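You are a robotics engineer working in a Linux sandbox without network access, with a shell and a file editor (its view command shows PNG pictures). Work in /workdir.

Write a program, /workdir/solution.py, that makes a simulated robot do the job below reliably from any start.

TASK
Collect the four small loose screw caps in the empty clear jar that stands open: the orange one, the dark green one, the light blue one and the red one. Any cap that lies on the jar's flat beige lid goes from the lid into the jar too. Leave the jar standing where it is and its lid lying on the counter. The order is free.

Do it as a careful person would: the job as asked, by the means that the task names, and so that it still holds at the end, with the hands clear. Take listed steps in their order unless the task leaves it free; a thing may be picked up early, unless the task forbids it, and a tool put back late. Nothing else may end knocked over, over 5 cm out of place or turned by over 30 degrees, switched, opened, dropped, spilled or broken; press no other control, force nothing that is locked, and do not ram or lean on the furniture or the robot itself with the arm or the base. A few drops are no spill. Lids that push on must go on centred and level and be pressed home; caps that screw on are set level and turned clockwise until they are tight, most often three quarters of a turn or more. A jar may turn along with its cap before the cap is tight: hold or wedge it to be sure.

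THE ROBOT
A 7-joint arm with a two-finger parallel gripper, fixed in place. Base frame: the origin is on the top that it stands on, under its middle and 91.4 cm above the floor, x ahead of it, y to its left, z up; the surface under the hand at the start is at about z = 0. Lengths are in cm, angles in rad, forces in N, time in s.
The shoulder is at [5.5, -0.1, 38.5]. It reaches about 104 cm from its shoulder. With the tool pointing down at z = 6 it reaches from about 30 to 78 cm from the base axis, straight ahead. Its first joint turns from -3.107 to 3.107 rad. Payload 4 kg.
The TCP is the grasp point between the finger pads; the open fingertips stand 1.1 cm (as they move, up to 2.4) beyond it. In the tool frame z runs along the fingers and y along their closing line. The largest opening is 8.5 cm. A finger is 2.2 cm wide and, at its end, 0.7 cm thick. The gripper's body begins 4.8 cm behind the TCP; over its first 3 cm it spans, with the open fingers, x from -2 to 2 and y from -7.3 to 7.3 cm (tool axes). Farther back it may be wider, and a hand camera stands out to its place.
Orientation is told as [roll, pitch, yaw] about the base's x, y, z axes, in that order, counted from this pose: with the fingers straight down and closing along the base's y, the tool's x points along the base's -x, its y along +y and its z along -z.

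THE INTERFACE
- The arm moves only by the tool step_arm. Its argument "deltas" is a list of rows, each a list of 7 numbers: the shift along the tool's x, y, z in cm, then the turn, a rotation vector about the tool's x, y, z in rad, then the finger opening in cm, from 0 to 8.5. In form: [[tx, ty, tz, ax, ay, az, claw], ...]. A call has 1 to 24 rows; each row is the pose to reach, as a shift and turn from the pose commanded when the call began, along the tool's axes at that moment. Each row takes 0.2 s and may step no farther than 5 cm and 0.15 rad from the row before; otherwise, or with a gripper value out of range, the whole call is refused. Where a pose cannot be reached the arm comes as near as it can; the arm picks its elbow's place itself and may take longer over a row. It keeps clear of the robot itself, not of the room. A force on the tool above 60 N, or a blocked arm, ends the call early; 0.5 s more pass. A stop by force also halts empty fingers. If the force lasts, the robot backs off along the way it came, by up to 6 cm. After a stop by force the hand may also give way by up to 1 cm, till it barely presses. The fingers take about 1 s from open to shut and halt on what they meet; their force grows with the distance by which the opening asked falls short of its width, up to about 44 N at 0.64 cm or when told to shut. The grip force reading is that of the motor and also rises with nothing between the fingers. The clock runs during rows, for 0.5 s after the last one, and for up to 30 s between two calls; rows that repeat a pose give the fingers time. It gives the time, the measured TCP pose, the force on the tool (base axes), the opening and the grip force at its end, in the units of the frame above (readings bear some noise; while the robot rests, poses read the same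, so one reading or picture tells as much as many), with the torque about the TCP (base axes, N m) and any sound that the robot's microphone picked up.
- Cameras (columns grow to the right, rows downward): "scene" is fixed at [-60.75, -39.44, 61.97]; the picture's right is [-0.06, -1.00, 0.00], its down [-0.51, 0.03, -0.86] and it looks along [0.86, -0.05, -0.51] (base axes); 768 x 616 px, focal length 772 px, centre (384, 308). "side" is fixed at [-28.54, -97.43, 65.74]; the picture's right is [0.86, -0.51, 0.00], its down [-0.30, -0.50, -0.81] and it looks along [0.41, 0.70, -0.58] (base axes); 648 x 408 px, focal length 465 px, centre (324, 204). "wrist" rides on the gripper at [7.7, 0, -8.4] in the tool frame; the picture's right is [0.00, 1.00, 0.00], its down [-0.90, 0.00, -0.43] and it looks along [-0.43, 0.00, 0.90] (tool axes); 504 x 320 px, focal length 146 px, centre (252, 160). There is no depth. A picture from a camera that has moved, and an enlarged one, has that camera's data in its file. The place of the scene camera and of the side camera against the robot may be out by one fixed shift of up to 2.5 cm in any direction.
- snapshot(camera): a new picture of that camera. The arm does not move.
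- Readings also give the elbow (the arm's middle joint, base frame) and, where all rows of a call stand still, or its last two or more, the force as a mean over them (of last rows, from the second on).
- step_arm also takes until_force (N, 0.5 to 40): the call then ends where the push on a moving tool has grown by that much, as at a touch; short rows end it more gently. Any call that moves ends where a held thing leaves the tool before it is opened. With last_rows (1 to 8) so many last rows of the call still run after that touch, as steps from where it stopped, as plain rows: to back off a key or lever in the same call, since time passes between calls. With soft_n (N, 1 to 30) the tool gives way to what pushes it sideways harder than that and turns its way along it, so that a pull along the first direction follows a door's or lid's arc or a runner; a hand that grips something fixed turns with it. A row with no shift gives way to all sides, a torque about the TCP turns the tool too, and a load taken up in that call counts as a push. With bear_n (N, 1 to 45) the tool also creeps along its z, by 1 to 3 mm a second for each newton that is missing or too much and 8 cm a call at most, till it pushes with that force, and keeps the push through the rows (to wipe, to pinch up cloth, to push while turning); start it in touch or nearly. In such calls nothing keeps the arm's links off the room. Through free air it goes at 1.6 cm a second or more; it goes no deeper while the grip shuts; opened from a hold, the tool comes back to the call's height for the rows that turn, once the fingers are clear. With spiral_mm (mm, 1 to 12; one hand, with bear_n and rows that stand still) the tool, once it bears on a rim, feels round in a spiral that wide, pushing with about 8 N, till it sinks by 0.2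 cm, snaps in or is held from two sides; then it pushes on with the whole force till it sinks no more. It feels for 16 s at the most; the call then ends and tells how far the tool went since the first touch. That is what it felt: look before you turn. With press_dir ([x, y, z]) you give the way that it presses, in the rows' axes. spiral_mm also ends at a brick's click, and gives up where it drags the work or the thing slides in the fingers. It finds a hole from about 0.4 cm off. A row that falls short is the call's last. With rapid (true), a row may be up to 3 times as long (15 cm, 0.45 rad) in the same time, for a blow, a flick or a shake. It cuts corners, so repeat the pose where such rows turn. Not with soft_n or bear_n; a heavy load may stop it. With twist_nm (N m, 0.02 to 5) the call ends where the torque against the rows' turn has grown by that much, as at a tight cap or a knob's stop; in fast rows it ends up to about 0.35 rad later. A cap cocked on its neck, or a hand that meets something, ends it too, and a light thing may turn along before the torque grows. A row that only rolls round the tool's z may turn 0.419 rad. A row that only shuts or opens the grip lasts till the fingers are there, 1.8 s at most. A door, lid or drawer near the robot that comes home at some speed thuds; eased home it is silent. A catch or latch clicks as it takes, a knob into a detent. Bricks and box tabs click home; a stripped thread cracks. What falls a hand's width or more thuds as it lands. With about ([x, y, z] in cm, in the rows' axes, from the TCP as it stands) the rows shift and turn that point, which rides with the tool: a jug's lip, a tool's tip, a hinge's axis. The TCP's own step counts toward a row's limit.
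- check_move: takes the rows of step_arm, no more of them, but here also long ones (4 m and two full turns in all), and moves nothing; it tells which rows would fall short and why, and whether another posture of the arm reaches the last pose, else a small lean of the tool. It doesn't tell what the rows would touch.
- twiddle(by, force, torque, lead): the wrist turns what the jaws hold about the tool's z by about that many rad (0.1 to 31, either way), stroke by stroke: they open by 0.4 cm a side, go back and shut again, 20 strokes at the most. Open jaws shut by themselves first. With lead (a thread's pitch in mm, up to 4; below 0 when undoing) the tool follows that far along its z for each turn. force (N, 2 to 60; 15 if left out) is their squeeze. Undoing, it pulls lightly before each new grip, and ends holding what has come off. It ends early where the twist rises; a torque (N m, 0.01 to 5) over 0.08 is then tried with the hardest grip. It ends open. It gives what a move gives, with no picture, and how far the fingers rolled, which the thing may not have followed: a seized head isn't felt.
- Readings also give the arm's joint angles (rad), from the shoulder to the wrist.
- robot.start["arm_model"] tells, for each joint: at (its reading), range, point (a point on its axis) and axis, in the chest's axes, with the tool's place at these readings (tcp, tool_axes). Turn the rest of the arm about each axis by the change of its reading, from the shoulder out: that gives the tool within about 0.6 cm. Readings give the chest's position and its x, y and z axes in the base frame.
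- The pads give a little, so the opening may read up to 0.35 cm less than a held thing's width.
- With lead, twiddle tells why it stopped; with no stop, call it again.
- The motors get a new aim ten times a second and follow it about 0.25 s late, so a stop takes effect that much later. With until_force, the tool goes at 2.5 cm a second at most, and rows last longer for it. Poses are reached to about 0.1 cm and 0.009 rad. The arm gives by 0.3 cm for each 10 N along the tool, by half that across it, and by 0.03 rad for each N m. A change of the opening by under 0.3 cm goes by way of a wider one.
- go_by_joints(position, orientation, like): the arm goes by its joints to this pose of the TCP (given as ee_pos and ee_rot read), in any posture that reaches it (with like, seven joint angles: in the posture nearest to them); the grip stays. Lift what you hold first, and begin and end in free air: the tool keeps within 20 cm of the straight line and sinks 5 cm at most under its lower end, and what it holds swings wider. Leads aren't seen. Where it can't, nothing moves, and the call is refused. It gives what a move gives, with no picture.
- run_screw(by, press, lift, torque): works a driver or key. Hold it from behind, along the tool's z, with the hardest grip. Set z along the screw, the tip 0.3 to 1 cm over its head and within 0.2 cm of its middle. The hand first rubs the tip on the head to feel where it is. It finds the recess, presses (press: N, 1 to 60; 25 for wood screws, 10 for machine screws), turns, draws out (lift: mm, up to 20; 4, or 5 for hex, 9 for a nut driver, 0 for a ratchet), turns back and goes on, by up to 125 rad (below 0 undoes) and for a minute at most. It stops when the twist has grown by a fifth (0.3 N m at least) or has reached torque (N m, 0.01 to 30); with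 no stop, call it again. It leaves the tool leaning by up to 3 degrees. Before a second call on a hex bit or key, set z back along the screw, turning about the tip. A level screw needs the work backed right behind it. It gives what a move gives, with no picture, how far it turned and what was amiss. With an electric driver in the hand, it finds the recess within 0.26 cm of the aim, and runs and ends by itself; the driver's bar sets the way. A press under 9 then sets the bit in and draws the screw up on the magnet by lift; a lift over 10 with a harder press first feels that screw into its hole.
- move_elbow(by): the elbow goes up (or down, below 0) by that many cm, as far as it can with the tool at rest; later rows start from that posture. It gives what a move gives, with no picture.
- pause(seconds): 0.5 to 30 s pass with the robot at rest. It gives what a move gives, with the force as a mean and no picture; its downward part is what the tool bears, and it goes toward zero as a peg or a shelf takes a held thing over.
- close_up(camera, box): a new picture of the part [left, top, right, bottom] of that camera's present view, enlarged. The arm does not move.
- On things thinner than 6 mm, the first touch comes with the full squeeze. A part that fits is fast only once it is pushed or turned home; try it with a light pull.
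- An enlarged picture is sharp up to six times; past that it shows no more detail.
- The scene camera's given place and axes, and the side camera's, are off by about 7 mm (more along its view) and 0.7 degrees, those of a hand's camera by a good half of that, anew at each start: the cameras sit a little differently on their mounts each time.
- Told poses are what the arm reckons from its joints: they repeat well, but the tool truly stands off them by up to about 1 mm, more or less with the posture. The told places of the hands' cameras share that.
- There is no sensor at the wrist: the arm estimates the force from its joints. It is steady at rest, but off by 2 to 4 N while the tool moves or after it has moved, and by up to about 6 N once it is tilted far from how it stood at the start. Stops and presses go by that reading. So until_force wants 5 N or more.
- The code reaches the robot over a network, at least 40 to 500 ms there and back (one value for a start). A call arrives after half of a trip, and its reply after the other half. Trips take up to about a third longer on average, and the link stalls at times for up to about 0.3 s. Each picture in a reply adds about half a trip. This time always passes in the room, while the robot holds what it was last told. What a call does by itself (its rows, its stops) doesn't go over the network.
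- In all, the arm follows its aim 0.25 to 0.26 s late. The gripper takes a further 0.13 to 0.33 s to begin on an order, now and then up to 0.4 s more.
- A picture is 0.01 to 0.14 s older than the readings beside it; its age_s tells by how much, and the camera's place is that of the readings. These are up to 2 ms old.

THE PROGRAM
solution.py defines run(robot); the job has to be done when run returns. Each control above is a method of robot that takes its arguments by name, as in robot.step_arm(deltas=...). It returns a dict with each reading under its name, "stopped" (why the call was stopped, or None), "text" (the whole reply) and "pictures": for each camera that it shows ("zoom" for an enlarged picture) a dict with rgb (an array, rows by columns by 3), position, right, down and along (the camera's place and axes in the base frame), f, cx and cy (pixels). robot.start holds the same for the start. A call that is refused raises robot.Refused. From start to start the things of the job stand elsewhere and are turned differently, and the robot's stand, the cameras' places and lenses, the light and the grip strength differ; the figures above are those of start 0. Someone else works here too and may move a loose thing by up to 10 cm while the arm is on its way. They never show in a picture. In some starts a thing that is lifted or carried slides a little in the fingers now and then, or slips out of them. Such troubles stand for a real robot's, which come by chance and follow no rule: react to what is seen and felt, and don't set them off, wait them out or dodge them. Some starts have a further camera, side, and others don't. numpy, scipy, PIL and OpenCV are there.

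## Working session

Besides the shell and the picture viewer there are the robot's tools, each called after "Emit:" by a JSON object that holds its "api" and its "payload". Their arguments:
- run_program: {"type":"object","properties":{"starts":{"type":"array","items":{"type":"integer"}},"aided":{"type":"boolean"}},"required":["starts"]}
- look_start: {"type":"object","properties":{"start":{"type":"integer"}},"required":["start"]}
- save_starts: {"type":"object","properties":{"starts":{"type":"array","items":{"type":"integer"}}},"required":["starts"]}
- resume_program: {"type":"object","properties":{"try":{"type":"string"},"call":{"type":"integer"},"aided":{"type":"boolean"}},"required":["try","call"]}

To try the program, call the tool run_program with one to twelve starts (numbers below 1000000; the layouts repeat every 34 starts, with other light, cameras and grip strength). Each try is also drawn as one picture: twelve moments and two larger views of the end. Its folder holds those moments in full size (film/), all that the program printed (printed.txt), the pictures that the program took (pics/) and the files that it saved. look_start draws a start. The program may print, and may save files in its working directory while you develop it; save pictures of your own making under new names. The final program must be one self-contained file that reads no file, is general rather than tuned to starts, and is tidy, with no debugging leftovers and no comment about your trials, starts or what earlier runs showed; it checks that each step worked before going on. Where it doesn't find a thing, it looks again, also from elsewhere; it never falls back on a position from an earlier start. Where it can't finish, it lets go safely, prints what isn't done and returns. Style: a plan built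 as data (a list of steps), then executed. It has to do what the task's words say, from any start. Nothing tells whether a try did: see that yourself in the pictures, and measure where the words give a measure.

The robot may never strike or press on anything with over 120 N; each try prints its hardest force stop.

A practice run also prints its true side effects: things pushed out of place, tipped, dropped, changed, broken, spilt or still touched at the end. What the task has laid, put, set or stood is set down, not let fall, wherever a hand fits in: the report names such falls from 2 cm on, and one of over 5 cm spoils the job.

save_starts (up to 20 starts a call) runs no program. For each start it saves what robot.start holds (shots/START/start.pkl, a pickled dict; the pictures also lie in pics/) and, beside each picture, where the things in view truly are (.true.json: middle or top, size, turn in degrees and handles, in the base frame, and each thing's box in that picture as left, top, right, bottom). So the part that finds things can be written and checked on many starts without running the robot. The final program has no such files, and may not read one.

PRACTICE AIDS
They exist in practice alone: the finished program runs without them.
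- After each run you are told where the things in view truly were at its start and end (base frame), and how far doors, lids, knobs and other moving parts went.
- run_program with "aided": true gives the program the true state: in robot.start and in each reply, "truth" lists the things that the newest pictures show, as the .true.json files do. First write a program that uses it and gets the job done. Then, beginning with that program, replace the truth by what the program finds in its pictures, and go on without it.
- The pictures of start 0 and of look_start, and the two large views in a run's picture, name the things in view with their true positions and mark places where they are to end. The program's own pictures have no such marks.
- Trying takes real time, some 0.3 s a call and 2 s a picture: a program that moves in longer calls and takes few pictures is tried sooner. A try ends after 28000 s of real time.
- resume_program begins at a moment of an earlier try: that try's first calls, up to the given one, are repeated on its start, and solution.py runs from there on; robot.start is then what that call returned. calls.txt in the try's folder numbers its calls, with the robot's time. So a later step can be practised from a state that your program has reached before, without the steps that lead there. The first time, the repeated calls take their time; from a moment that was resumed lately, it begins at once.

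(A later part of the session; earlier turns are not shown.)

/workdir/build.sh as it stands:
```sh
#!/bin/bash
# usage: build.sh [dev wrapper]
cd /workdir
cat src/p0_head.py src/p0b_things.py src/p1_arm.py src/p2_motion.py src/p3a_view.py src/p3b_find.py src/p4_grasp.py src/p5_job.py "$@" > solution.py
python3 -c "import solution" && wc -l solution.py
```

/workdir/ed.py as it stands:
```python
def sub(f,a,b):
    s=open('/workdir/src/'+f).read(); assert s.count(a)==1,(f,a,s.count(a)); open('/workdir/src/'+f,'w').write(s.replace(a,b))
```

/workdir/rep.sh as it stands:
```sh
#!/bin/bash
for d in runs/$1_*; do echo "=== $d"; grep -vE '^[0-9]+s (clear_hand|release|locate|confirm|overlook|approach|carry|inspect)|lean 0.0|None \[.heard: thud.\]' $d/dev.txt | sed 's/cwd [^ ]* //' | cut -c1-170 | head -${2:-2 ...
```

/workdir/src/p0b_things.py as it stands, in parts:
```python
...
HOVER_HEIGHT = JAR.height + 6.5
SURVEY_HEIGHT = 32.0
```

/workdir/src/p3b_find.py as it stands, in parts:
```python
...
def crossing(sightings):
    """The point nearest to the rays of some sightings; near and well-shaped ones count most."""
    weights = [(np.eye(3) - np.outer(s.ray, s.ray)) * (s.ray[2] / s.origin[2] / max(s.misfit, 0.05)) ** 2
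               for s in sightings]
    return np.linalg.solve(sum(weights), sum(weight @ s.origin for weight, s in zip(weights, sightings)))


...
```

Emit:
{"api": "run_program", "payload": {"starts": [222,223,224,229,230,231], "aided": true}}

```text
start 222: the program ran to its end; ended at 345 s after 184 calls; force stops 0; side effects: none; picture: runs/015_start222/film.png
truly, at the start (base frame, cm): orange bottle cap middle [3.0, -42.0, 2.3], turned -90.0 degrees; clear jar middle [1.0, -57.0, 7.9], turned -90.0 degrees; lid middle [3.0, -38.2, 2.3], turned -90.0 degrees; lid middle [-6.0, -47.0, 0.9], turned -90.0 degrees; lid middle [0.0, -69.0, 1.4], turned -90.0 degrees; kettle lid middle [33.0, -33.6, 21.5], turned to -0.0 degrees (shut 0.0, open 82.0); kettle middle [33.0, -36.4, 11.4], turned -90.0 degrees; kettle switch middle [23.3, -38.8, 3.8], turned to 0.0 degrees (shut 0.0, open 14.0); lid middle [3.0, -40.0, 0.8], turned -90.0 degrees; kettle base plug middle [48.8, -24.0, 21.6], turned -90.0 degrees; lid middle [41.5, -55.0, 15.4], turned -90.0 degrees; measuring jug middle [22.0, -10.0, 7.3], turned -70.0 degrees; lid middle [40.0, -13.0, 13.4], turned -90.0 degrees; kettle base middle [33.0, -33.2, 1.2], turned -90.0 degrees
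truly, at the end (base frame, cm): orange bottle cap middle [-1.7, -57.5, 3.7], turned -87.0 degrees; clear jar middle [1.0, -57.0, 7.9], turned -90.0 degrees; lid middle [2.1, -54.3, 2.0], turned 172.0 degrees; lid middle [0.1, -57.3, 1.3], turned -92.0 degrees; lid middle [0.9, -59.2, 3.4], turned -58.0 degrees; kitchen scale tare button middle [14.4, -67.5, 1.9], slid to -0.0 (shut 0.0, open 0.2); slice of bread middle [16.9, -82.0, 1.9]; kitchen scale middle [23.0, -62.0, 0.9], turned -90.0 degrees; bread board middle [17.0, -82.0, 0.6], turned -90.0 degrees; lid middle [3.0, -40.0, 0.7], turned -90.0 degrees
truly, parts that move: kettle lid turns from 0 (shut) to 82 (open) degrees: -0 at the start, -0 to -0 on the way, -0 at the end; kettle switch turns from 0 (shut) to 14 (open) degrees: 0 at the start, 0 to 0 on the way, 0 at the end; kitchen scale tare button slides from 0 (shut) to 2 (open) mm: -0 at the start, -0 to -0 on the way, -0 at the end; toaster browning dial turns from 0 (shut) to 250 (open) degrees: 100 at the start, 100 to 100 on the way, 100 at the end; plate drawer slides from 0 (shut) to 450 (open) mm: 0 at the start, 0 to 0 on the way, 0 at the end

start 223: the program ran to its end; ended at 330 s after 182 calls; force stops 0; side effects: none; picture: runs/015_start223/film.png
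truly, at the start (base frame, cm): orange bottle cap middle [3.0, -37.0, 2.3], turned -90.0 degrees; clear jar middle [1.0, -52.0, 7.9], turned -90.0 degrees; lid middle [3.0, -33.2, 2.3], turned -90.0 degrees; lid middle [-6.0, -42.0, 0.9], turned -90.0 degrees; lid middle [0.0, -64.0, 1.4], turned -90.0 degrees; lid middle [3.0, -35.0, 0.8], turned -90.0 degrees
truly, at the end (base frame, cm): orange bottle cap middle [1.5, -49.4, 3.5], turned 13.0 degrees; clear jar middle [1.0, -52.0, 7.9], turned -90.0 degrees; lid middle [0.6, -53.8, 2.0], turned -16.0 degrees; lid middle [1.4, -50.6, 1.3], turned -86.0 degrees; lid middle [0.5, -58.5, 1.4], turned -77.0 degrees; kitchen scale tare button middle [14.4, -62.5, 1.9], slid to -0.0 (shut 0.0, open 0.2); slice of bread middle [16.9, -77.0, 1.9]; kitchen scale middle [23.0, -57.0, 0.9], turned -90.0 degrees; bread board middle [17.0, -77.0, 0.6], turned -90.0 degrees; lid middle [3.0, -35.0, 0.7], turned -90.0 degrees
truly, parts that move: kettle lid turns from 0 (shut) to 82 (open) degrees: -0 at the start, -0 to -0 on the way, -0 at the end; kettle switch turns from 0 (shut) to 14 (open) degrees: 0 at the start, 0 to 0 on the way, 0 at the end; kitchen scale tare button slides from 0 (shut) to 2 (open) mm: -0 at the start, -0 to -0 on the way, -0 at the end; toaster cancel button slides from 0 (shut) to 2 (open) mm: -0 at the start, -0 to -0 on the way, -0 at the end; toaster browning dial turns from 0 (shut) to 250 (open) degrees: 100 at the start, 100 to 100 on the way, 100 at the end

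start 224: the program ran to its end; ended at 351 s after 173 calls; force stops 0; side effects: none; picture: runs/015_start224/film.png
truly, at the start (base frame, cm): orange bottle cap middle [3.0, -42.0, 2.3], turned -90.0 degrees; clear jar middle [1.0, -57.0, 7.9], turned -90.0 degrees; lid middle [3.0, -38.2, 2.3], turned -90.0 degrees; lid middle [-6.0, -47.0, 0.9], turned -90.0 degrees; lid middle [0.0, -69.0, 1.4], turned -90.0 degrees; kettle lid middle [33.0, -33.6, 21.5], turned to -0.0 degrees (shut 0.0, open 82.0); kettle base plug middle [48.8, -24.0, 21.6], turned -90.0 degrees; kettle middle [33.0, -36.4, 11.4], turned -90.0 degrees; lid middle [40.0, -13.0, 13.4], turned -90.0 degrees; kettle switch middle [23.3, -38.8, 3.8], turned to 0.0 degrees (shut 0.0, open 14.0); lid middle [41.5, -55.0, 15.4], turned -90.0 degrees; kettle base middle [33.0, -33.2, 1.2], turned -90.0 degrees; kettle base cord middle [46.4, -24.6, 6.8]; measuring jug middle [22.0, -10.0, 7.3], turned -70.0 degrees; jar of ground coffee middle [40.0, -13.0, 6.9], turned -90.0 degrees; jar of rice middle [41.5, -55.0, 7.9], turned -90.0 degrees
truly, at the end (base frame, cm): orange bottle cap middle [3.5, -58.7, 1.7], turned -120.0 degrees; clear jar middle [1.0, -57.0, 7.9], turned -90.0 degrees; lid middle [0.7, -57.7, 3.0], turned 162.0 degrees; lid middle [1.0, -57.1, 1.3], turned -88.0 degrees; lid middle [0.8, -54.5, 3.9], turned -161.0 degrees; kitchen scale tare button middle [14.4, -67.5, 1.9], slid to -0.0 (shut 0.0, open 0.2); slice of bread middle [16.9, -82.0, 1.9]; kitchen scale middle [23.0, -62.0, 0.9], turned -90.0 degrees; bread board middle [17.0, -82.0, 0.6], turned -90.0 degrees; lid middle [3.0, -40.0, 0.7], turned -90.0 degrees
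truly, parts that move: kettle lid turns from 0 (shut) to 82 (open) degrees: -0 at the start, -0 to -0 on the way, -0 at the end; kettle switch turns from 0 (shut) to 14 (open) degrees: 0 at the start, 0 to 0 on the way, 0 at the end; kitchen scale tare button slides from 0 (shut) to 2 (open) mm: -0 at the start, -0 to -0 on the way, -0 at the end; toaster browning dial turns from 0 (shut) to 250 (open) degrees: 100 at the start, 100 to 100 on the way, 100 at the end; plate drawer slides from 0 (shut) to 450 (open) mm: 0 at the start, 0 to 0 on the way, 0 at the end; toaster cancel button slides from 0 (shut) to 2 (open) mm: -0 at the start, -0 to -0 on the way, -0 at the end

start 229: the program ran to its end; ended at 392 s after 214 calls; force stops 0; side effects: none; picture: runs/015_start229/film.png
truly, at the start (base frame, cm): orange bottle cap middle [3.0, -37.0, 2.3], turned -90.0 degrees; clear jar middle [1.0, -52.0, 7.9], turned -90.0 degrees; lid middle [3.0, -33.2, 2.3], turned -90.0 degrees; lid middle [-6.0, -42.0, 0.9], turned -90.0 degrees; lid middle [0.0, -64.0, 1.4], turned -90.0 degrees; kettle lid middle [33.1, -28.5, 21.5], turned to -0.0 degrees (shut 0.0, open 82.0); lid middle [3.0, -35.0, 0.8], turned -90.0 degrees
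truly, at the end (base frame, cm): orange bottle cap middle [1.7, -50.6, 1.2], turned -86.0 degrees; clear jar middle [1.0, -52.0, 7.9], turned -90.0 degrees; lid middle [0.0, -53.4, 2.2], turned -162.0 degrees; lid middle [-0.5, -54.4, 2.5], turned -26.0 degrees; lid middle [7.1, -49.6, 1.4], turned 57.0 degrees; kitchen scale tare button middle [14.4, -62.5, 1.9], slid to -0.0 (shut 0.0, open 0.2); slice of bread middle [16.9, -77.0, 1.9]; kitchen scale middle [23.0, -57.0, 0.9], turned -90.0 degrees; bread board middle [17.0, -77.0, 0.6], turned -90.0 degrees; lid middle [3.0, -35.0, 0.7], turned -90.0 degrees
truly, parts that move: kettle lid turns from 0 (shut) to 82 (open) degrees: -0 at the start, -0 to -0 on the way, -0 at the end; kettle switch turns from 0 (shut) to 14 (open) degrees: 0 at the start, 0 to 0 on the way, 0 at the end; kitchen scale tare button slides from 0 (shut) to 2 (open) mm: -0 at the start, -0 to -0 on the way, -0 at the end

start 230: the program ran to its end; ended at 367 s after 200 calls; force stops 0; side effects: none; picture: runs/015_start230/film.png
truly, at the start (base frame, cm): orange bottle cap middle [3.0, -37.0, 2.3], turned -90.0 degrees; clear jar middle [1.0, -52.0, 7.9], turned -90.0 degrees; lid middle [3.0, -33.2, 2.3], turned -90.0 degrees; lid middle [-6.0, -42.0, 0.9], turned -90.0 degrees; lid middle [0.0, -64.0, 1.4], turned -90.0 degrees; lid middle [41.5, -50.0, 15.4], turned -90.0 degrees; kettle lid middle [33.0, -28.6, 21.5], turned to -0.0 degrees (shut 0.0, open 82.0); jar of rice middle [41.5, -50.0, 7.9], turned -90.0 degrees; kettle middle [33.0, -31.4, 11.4], turned -90.0 degrees; oil bottle middle [40.0, -60.4, 10.9], turned -79.0 degrees; kettle base plug middle [48.8, -19.0, 21.6], turned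 -90.0 degrees; kettle switch middle [23.3, -33.8, 3.8], turned to 0.0 degrees (shut 0.0, open 14.0); kettle base middle [33.0, -28.2, 1.2], turned -90.0 degrees; kitchen scale middle [23.0, -57.0, 0.9], turned -90.0 degrees; kettle base cord middle [46.4, -19.6, 6.8]; lid middle [40.0, -8.0, 13.4], turned -90.0 degrees
truly, at the end (base frame, cm): orange bottle cap middle [-0.6, -49.6, 3.4], turned 99.0 degrees; clear jar middle [1.0, -52.0, 7.9], turned -90.0 degrees; lid middle [2.4, -49.1, 2.0], turned -28.0 degrees; lid middle [0.6, -52.0, 1.3], turned -86.0 degrees; lid middle [0.4, -54.1, 3.4], turned -77.0 degrees; kitchen scale tare button middle [14.4, -62.5, 1.9], slid to -0.0 (shut 0.0, open 0.2); slice of bread middle [16.9, -77.0, 1.9]; kitchen scale middle [23.0, -57.0, 0.9], turned -90.0 degrees; bread board middle [17.0, -77.0, 0.6], turned -90.0 degrees; lid middle [3.0, -35.0, 0.8], turned -90.0 degrees; lid middle [41.5, -50.0, 15.4], turned -90.0 degrees
truly, parts that move: kettle lid turns from 0 (shut) to 82 (open) degrees: -0 at the start, -0 to -0 on the way, -0 at the end; kettle switch turns from 0 (shut) to 14 (open) degrees: 0 at the start, 0 to 0 on the way, 0 at the end; kitchen scale tare button slides from 0 (shut) to 2 (open) mm: -0 at the start, -0 to -0 on the way, -0 at the end; toaster cancel button slides from 0 (shut) to 2 (open) mm: -0 at the start, -0 to -0 on the way, -0 at the end; toaster browning dial turns from 0 (shut) to 250 (open) degrees: 100 at the start, 100 to 100 on the way, 100 at the end

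start 231: the program ran to its end; ended at 373 s after 213 calls; force stops 0; side effects: none; picture: runs/015_start231/film.png
truly, at the start (base frame, cm): orange bottle cap middle [3.0, -32.0, 2.3], turned -90.0 degrees; clear jar middle [1.0, -47.0, 7.9], turned -90.0 degrees; lid middle [3.0, -28.2, 2.3], turned -90.0 degrees; lid middle [-6.0, -37.0, 0.9], turned -90.0 degrees; lid middle [0.0, -59.0, 1.4], turned -90.0 degrees; kettle lid middle [33.0, -23.6, 21.5], turned to -0.0 degrees (shut 0.0, open 82.0); kettle switch middle [23.3, -28.8, 3.8], turned to 0.0 degrees (shut 0.0, open 14.0); kettle middle [33.0, -26.4, 11.4], turned -90.0 degrees; lid middle [41.5, -45.0, 15.4], turned -90.0 degrees; lid middle [3.0, -30.0, 0.8], turned -90.0 degrees; kitchen scale middle [23.0, -52.0, 0.9], turned -90.0 degrees; jar of rice middle [41.5, -45.0, 7.9], turned -90.0 degrees; kettle base middle [33.0, -23.2, 1.2], turned -90.0 degrees; kettle base plug middle [48.8, -14.0, 21.6], turned -90.0 degrees; kitchen scale tare button middle [14.4, -57.5, 1.9], slid to -0.0 (shut 0.0, open 0.2); oil bottle middle [41.2, -54.8, 10.9], turned 12.0 degrees
truly, at the end (base frame, cm): orange bottle cap middle [3.3, -48.8, 1.2], turned 169.0 degrees; clear jar middle [1.0, -47.0, 7.9], turned -90.0 degrees; lid middle [2.8, -48.1, 2.9], turned -27.0 degrees; lid middle [0.1, -47.0, 1.3], turned -76.0 degrees; lid middle [-0.3, -44.9, 3.5], turned -152.0 degrees; kitchen scale tare button middle [14.4, -57.5, 1.9], slid to -0.0 (shut 0.0, open 0.2); slice of bread middle [16.9, -72.0, 1.9]; kitchen scale middle [23.0, -52.0, 0.9], turned -90.0 degrees; bread board middle [17.0, -72.0, 0.6], turned -90.0 degrees; lid middle [3.0, -30.0, 0.7], turned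 -90.0 degrees
truly, parts that move: kettle lid turns from 0 (shut) to 82 (open) degrees: -0 at the start, -0 to -0 on the way, -0 at the end; kettle switch turns from 0 (shut) to 14 (open) degrees: 0 at the start, 0 to 0 on the way, 0 at the end; kitchen scale tare button slides from 0 (shut) to 2 (open) mm: -0 at the start, -0 to -0 on the way, -0 at the end; toaster lever slides from 0 (shut) to 76 (open) mm: -0 at the start, -0 to -0 on the way, -0 at the end; toaster browning dial turns from 0 (shut) to 250 (open) degrees: 100 at the start, 100 to 100 on the way, 100 at the end; toaster cancel button slides from 0 (shut) to 2 (open) mm: -0 at the start, -0 to -0 on the way, -0 at the end
```

```bash
cd /workdir; ./rep.sh 015; grep -h overlook runs/015_*/dev.txt | grep -o "'lid': [^]]*]" | head -30 | tr '\n' ' '; grep -h overlook runs/015_*/dev.txt | wc -l;  grep -h overlook runs/015_*/dev.txt | grep -c lid
```

```text
=== runs/015_start222
scenario {'kind': 'move', 'to': 'free', 'n': 4, 'noside': 1}
  FAULT moved light blue cap to [ -9.2 -51.2   0.9] 0
approach light blue cap: it does not show at its place
approach red cap: the arm fell short of its pose
  FAULT moved dark green cap to [  6.1 -44.9   0.8] 0
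approach dark green cap: it does not show at its place
  FAULT moved orange cap to [ -3.3 -39.2   0.8] 0
approach orange cap: it does not show at its place
229s grasp light blue cap cpu 0.0 {} open 4.2 lean 0.13
258s grasp red cap cpu 0.0 {} open 3.52 lean 0.12
All four caps are in the jar.
END {'light blue cap': 'in', 'red cap': 'in', 'dark green cap': 'in', 'orange cap': 'in'}
=== runs/015_start223
scenario {'kind': 'move', 'to': 'jar', 'n': 3}
approach red cap: the arm fell short of its pose
approach dark green cap: the arm has no safe way there
  FAULT moved orange cap to [  2.2 -45.5   0.8] 0
approach orange cap: it does not show at its place
approach red cap: the arm has no safe way there
240s grasp orange cap cpu 0.0 {} open 2.6 lean 0.50
approach red cap: the arm has no safe way there
approach red cap: the arm has no safe way there
approach red cap: the arm has no safe way there
approach red cap: the arm has no safe way there
Not done: not seen in the jar: red cap.
END {'light blue cap': 'in', 'red cap': [0.5, -58.5, 1.4], 'dark green cap': 'in', 'orange cap': 'in'}
=== runs/015_start224
scenario {'kind': 'move', 'to': 'lid', 'n': 3}
  FAULT moved red cap to [  0.6 -46.4   1.4] 0
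approach red cap: it does not show at its place
  FAULT moved dark green cap to [  8.1 -42.7   0.8] 0
approach dark green cap: it does not show at its place
  FAULT moved orange cap to [ -2.9 -38.1   0.8] 0
approach orange cap: it does not show at its place
255s grasp red cap cpu 0.0 {} open 3.48 lean 0.13
All four caps are in the jar.
END {'light blue cap': 'in', 'red cap': 'in', 'dark green cap': 'in', 'orange cap': 'in'}
=== runs/015_start229
scenario {'kind': 'move', 'to': 'jar', 'n': 3}
approach light blue cap: the arm fell short of its pose
  FAULT moved red cap to [  7.1 -49.6   1.4] 0
approach red cap: it does not show at its place
  FAULT moved dark green cap to [  3.4 -45.    0.8] 0
approach dark green cap: it does not show at its place
217s grasp light blue cap cpu 0.0 {} open 4.16 lean 0.37
approach red cap: the arm has no safe way there
306s grasp dark green cap cpu 0.0 {} open 3.17 lean 0.50
approach red cap: the arm has no safe way there
approach red cap: the arm has no safe way there
approach red cap: the arm has no safe way there
approach red cap: the arm has no safe way there
Not done: not seen in the jar: red cap.
END {'light blue cap': 'in', 'red cap': [7.1, -49.6, 1.4], 'dark green cap': 'in', 'orange cap': 'in'}
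=== runs/015_start230
scenario {'kind': 'move', 'to': 'lid', 'n': 3}
  FAULT moved red cap to [  3.4 -28.1   1.4] 0
approach red cap: it does not show at its place
  FAULT moved dark green cap to [  4.7 -41.4   0.8] 0
approach dark green cap: it does not show at its place
  FAULT moved orange cap to [ -1.  -30.6   0.8] 0
approach orange cap: it does not show at its place
249s grasp red cap cpu 0.0 {} open 3.52 lean 0.14
283s grasp dark green cap cpu 0.0 {} open 3.12 lean 0.13
approach orange cap: it does not show at its place
All four caps are in the jar.
END {'light blue cap': 'in', 'red cap': 'in', 'dark green cap': 'in', 'orange cap': 'in'}
=== runs/015_start231
scenario {'kind': 'move', 'to': 'free', 'n': 4, 'noside': 1}
  FAULT moved light blue cap to [-10.2 -42.8   0.9] 0
approach light blue cap: it does not show at its place
  FAULT moved red cap to [  2.2 -68.5   1.4] 0
approach red cap: it does not show at its place
  FAULT moved dark green cap to [  5.1 -35.8   0.8] 0
approach dark green cap: it does not show at its place
  FAULT moved orange cap to [  8.9 -33.5   0.8] 0
approach orange cap: it does not show at its place
229s grasp light blue cap cpu 0.0 {} open 4.19 lean 0.12
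   reply step_arm stopped in row 2: the force on the tool changed by as much as was asked; the commanded pose now lies on the row's line, as far along as the tool got []
292s grasp dark green cap cpu 0.0 {'green': [-0.13, -0.09, 0.04]} open 5.44 lean 0.12
grasp dark green cap: the arm stopped in row 2: the force on the tool changed by as much as was asked; the commanded pose now lies on the row's line, as far along as the 
351s grasp dark green cap cpu 0.0 {} open 3.17 lean 0.13
All four caps are in the jar.
END {'light blue cap': 'in', 'red cap': 'in', 'dark green cap': 'in', 'orange cap': 'in'}
'lid': [-0.14, -0.26, 0.01] 'lid': [-0.18, -0.19, 0.19] 'lid': [-0.18, -0.19, 0.14] 'lid': [-0.14, 0.11, -0.05] 'lid': [-0.1, 0.09, -0.09] 'lid': [-0.12, 0.13, -0.18] 'lid': [-0.15, 0.1, 0.15] 'lid': [-0.18, 0.05, 0.19] 'lid': [-0.09, 0.12, -0.27] 'lid': [-0.13, 0.01, 0.22] 'lid': [-0.15, -0.0, 0.15] 'lid': [-0.1, 0.12, -0.15] 'lid': [-0.05, -0.0, -0.3] 'lid': [-0.08, -0.0, -0.15] 'lid': [-0.13, 0.03, 0.1] 'lid': [-0.09, -0.0, -0.01] 'lid': [-0.12, -0.02, -0.3] 'lid': [-0.03, -0.03, -0.41] 'lid': [-0.15, -0.15, 0.24] 'lid': [-0.14, -0.14, 0.17] 'lid': [-0.08, -0.12, -0.15] 'lid': [-0.09, -0.09, -0.19] 'lid': [-0.13, -0.15, 0.07] 'lid': [-0.09, -0.1, -0.19] 'lid': [0.03, -0.19, -0.29] 'lid': [-0.01, -0.23, -0.34] 'lid': [-0.08, -0.18, -0.0] 'lid': [-0.03, -0.19, -0.21] 'lid': [-0.09, -0.19, -0.09] 'lid': [-0.14, -0.18, -0.21] 38
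34
```

```bash
cd /workdir; python3 - <<'EOF'
from ed import sub
import glob,re
sub('p3b_find.py','''    return np.linalg.solve(sum(weights), sum(weight @ s.origin for weight, s in zip(weights, sightings)))''','''    pulls = [weight @ s.origin for weight, s in zip(weights, sightings)]
    return np.linalg.lstsq(sum(weights), sum(pulls), rcond=None)[0]''')
sub('p0b_things.py','''SURVEY_HEIGHT = 32.0
''','''SURVEY_HEIGHT = 32.0

''')
EOF
sed -i 's#> solution.py$#| python3 tidy.py > solution.py#' build.sh
cat > tidy.py <<'EOF'
import sys,re
s=sys.stdin.read()
s=re.sub(r'\n{4,}','\n\n\n',s)
s=re.sub(r'\n\n\n(    )',r'\n\n\1',s)
s=re.sub(r'\n+(# -{20})',r'\n\n\n\1',s)
sys.stdout.write(s.rstrip('\n')+'\n')
EOF
./build.sh; awk 'length>120{print FILENAME": "FNR}' solution.py; python3 -m pyflakes solution.py 2>&1 | head; python3 - <<'EOF'
import ast,re
s=open('/workdir/solution.py').read(); t=ast.parse(s)
names=[n.name for n in ast.walk(t) if isinstance(n,(ast.FunctionDef,ast.ClassDef))]+[x.id for n in t.body if isinstance(n,ast.Assign) for tt in n.targets for x in ast.walk(tt) if isinstance(x,ast.Name)]+[a.asname or a.name for n in t.body if isinstance(n,(ast.Import,ast.ImportFrom)) for a in n.names]
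print([n for n in names if len(re.findall(r'\b'+n+r'\b',s))<2])
EOF
sed -n '/^# -* the job/,$p' solution.py | head -130
```

```text
861 solution.py
python3.13: No module named pyflakes
['run', '__str__']
# ---------------------------------------------------------------- the job

MOVED = 1.0  # a thing that is seen this far from its place has been moved
MAX_SETBACKS = 6


class Job:
    """What is known of the things, and the steps of the job. A step that does not work raises Setback."""

    def __init__(self, robot):
        self.arm = Arm(robot)
        self.eyes = Eyes(robot, self.arm)
        self.places = {}
        self.sightings = {}
        self.attempts = []  # the place and the closing line of each grasp begun
        self.released = set()
        self.collected = set()
        self.grasp_pose = None
        self.gripping = False

    def _survey(self, centre):
        """Note the place of each thing that shows round a point."""
        views = self.eyes.survey(centre)
        jar = sight_jar(views, centre, 25)
        if jar is not None:
            self.places[JAR] = jar
        for thing in CAPS + (LID,):
            sightings = agreeing([sighting for view in views if (sighting := sight_cap(view, thing))])
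            if sightings and JAR in self.places and apart(crossing(sightings), self.places[JAR]) > JAR.diameter / 2:
                self.places[thing], self.sightings[thing] = crossing(sightings), sightings
                self.released.discard(thing)
                self.collected.discard(thing)

    def _search(self, thing):
        """Survey where the fixed cameras show a thing, then all along the worktop; tell whether it was found."""
        sweep = [WORKTOP_MIDDLE + [0, y, 0] for y in (0, 22, -22)]
        for spot in self.eyes.glimpses([thing]) + sweep:
            self._survey(spot)
            if thing in self.places:
                return True
        return False

    def _shows_in_jar(self, cap):
        """Look in through the mouth, from straight above and then aslant, till a cap shows."""
        floor = at_height(self.places[JAR], 0)
        views = (self.eyes.look_down(floor + [x, y, 0], floor) for x, y in ((0, 0), (-5, 0), (0, 5), (5, 0), (0, -5)))
        return any(area_in_jar(view, cap, floor) > 0.6 for view in views)

    def _is_holding(self):
        return self.gripping and self.arm.opening > 1.0

    def _check_hold(self):
        if not self._is_holding():
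            raise Setback("it has left the fingers")

    def clear_hand(self, _):
        """Leave the hand open and high up; a cap that it still holds is set down where it came from."""
        self.arm.rise(HOVER_HEIGHT)
        if self._is_holding():
            pose = self.arm.travel([self.grasp_pose])
            with suppress(Setback):
                self.arm.line(pose.position - pose.dip * UP, pose.axes, feel=True)
            self.arm.grip(self.arm.opening + SPARE_OPENING)
            self.arm.rise(HOVER_HEIGHT)
        self.gripping = False
        self.arm.grip(FULL_OPENING)

    def overlook(self, _):
        """Forget all places and survey the area where the fixed cameras show the things."""
        self.places.clear()
        glimpses = self.eyes.glimpses([JAR] + [cap for cap in CAPS if cap not in self.collected])
        self._survey(np.mean(glimpses, 0) if glimpses else WORKTOP_MIDDLE)

    def locate(self, thing):
        """Find a thing on the worktop. A cap that is not there may already be in the jar."""
        if thing in self.places or self._search(thing):
            return
        if thing is JAR or not self._shows_in_jar(thing):
            if thing not in self.released:
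                raise Setback("it is nowhere to be seen")
            print(f"The {thing.name} went in at the jar's mouth and shows nowhere, so it is taken to be in the jar.")
        self.collected.add(thing)

    def approach(self, cap):
        """Bring the open fingers just above a cap, making sure on the way that nothing has moved."""
        place = self.places[cap]
        tried = [line for spot, line in self.attempts if apart(spot, place) < MOVED]
        pose = self.grasp_pose = self.arm.travel(grasp_poses(cap, self.places, self.arm.axes, tried))
        self.attempts.append((place, pose.axes[:, 1]))
        self.arm.grip(cap.diameter + SPARE_OPENING)
        jar = sight_jar([self.eyes.look(place, 1)], self.places[JAR], 12)
        if jar is not None and apart(jar, self.places[JAR]) > MOVED:
            raise Setback("the jar is no longer at its place")
        self.arm.line(pose.position - (pose.dip - cap.height - 2.5) * UP, pose.axes, feel=True)
        sighting = sight_cap(self.eyes.look(place, 2), cap, place[2], limit=0.35)
        if sighting is None or sighting.miss(place) > MOVED:
            raise Setback("it does not show at its place")
        self.places[cap] = crossing(self.sightings[cap] + [sighting])

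    def grasp(self, cap):
        axes = self.grasp_pose.axes
        self.arm.line(grasp_position(cap, self.places[cap], axes), axes, feel=True)
        self.arm.grip(0)
        width = self.arm.opening
        if not cap.height - 0.5 < width < np.hypot(cap.diameter, cap.height):
            self.arm.grip(cap.diameter + SPARE_OPENING)
            raise Setback(f"the fingers closed to {width:.1f} cm, which is not its width")
        self.gripping = True
        del self.places[cap]

    def carry(self, cap):
        """Bring the held cap over the jar's mouth, and see that the mouth is there."""
        self.arm.rise(HOVER_HEIGHT)
        for _ in range(3):
            self._check_hold()
            self.locate(JAR)
            above = at_height(self.places.pop(JAR), HOVER_HEIGHT)
            self.arm.travel(Pose(above, axes, HOVER_HEIGHT - JAR.height) for axes in self.arm.upright_axes())
            jar = sight_jar([self.eyes.look(at_height(above, RING_HEIGHT), 1.5)], above, 4)
            if jar is not None and apart(jar, above) < MOVED:
                self.places[JAR] = jar
                return
        raise Setback("the jar's mouth is not under the hand")

    def release(self, cap):
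        """Lower the cap to the rim and let go; fingers that went deeper would jam in the mouth."""
        self._check_hold()
        height = JAR.height + TIP_GAP + tip_reach(self.arm.opening)
        self.arm.line(at_height(self.places[JAR], height), self.arm.axes, feel=True)
        self.arm.grip(FULL_OPENING)
```

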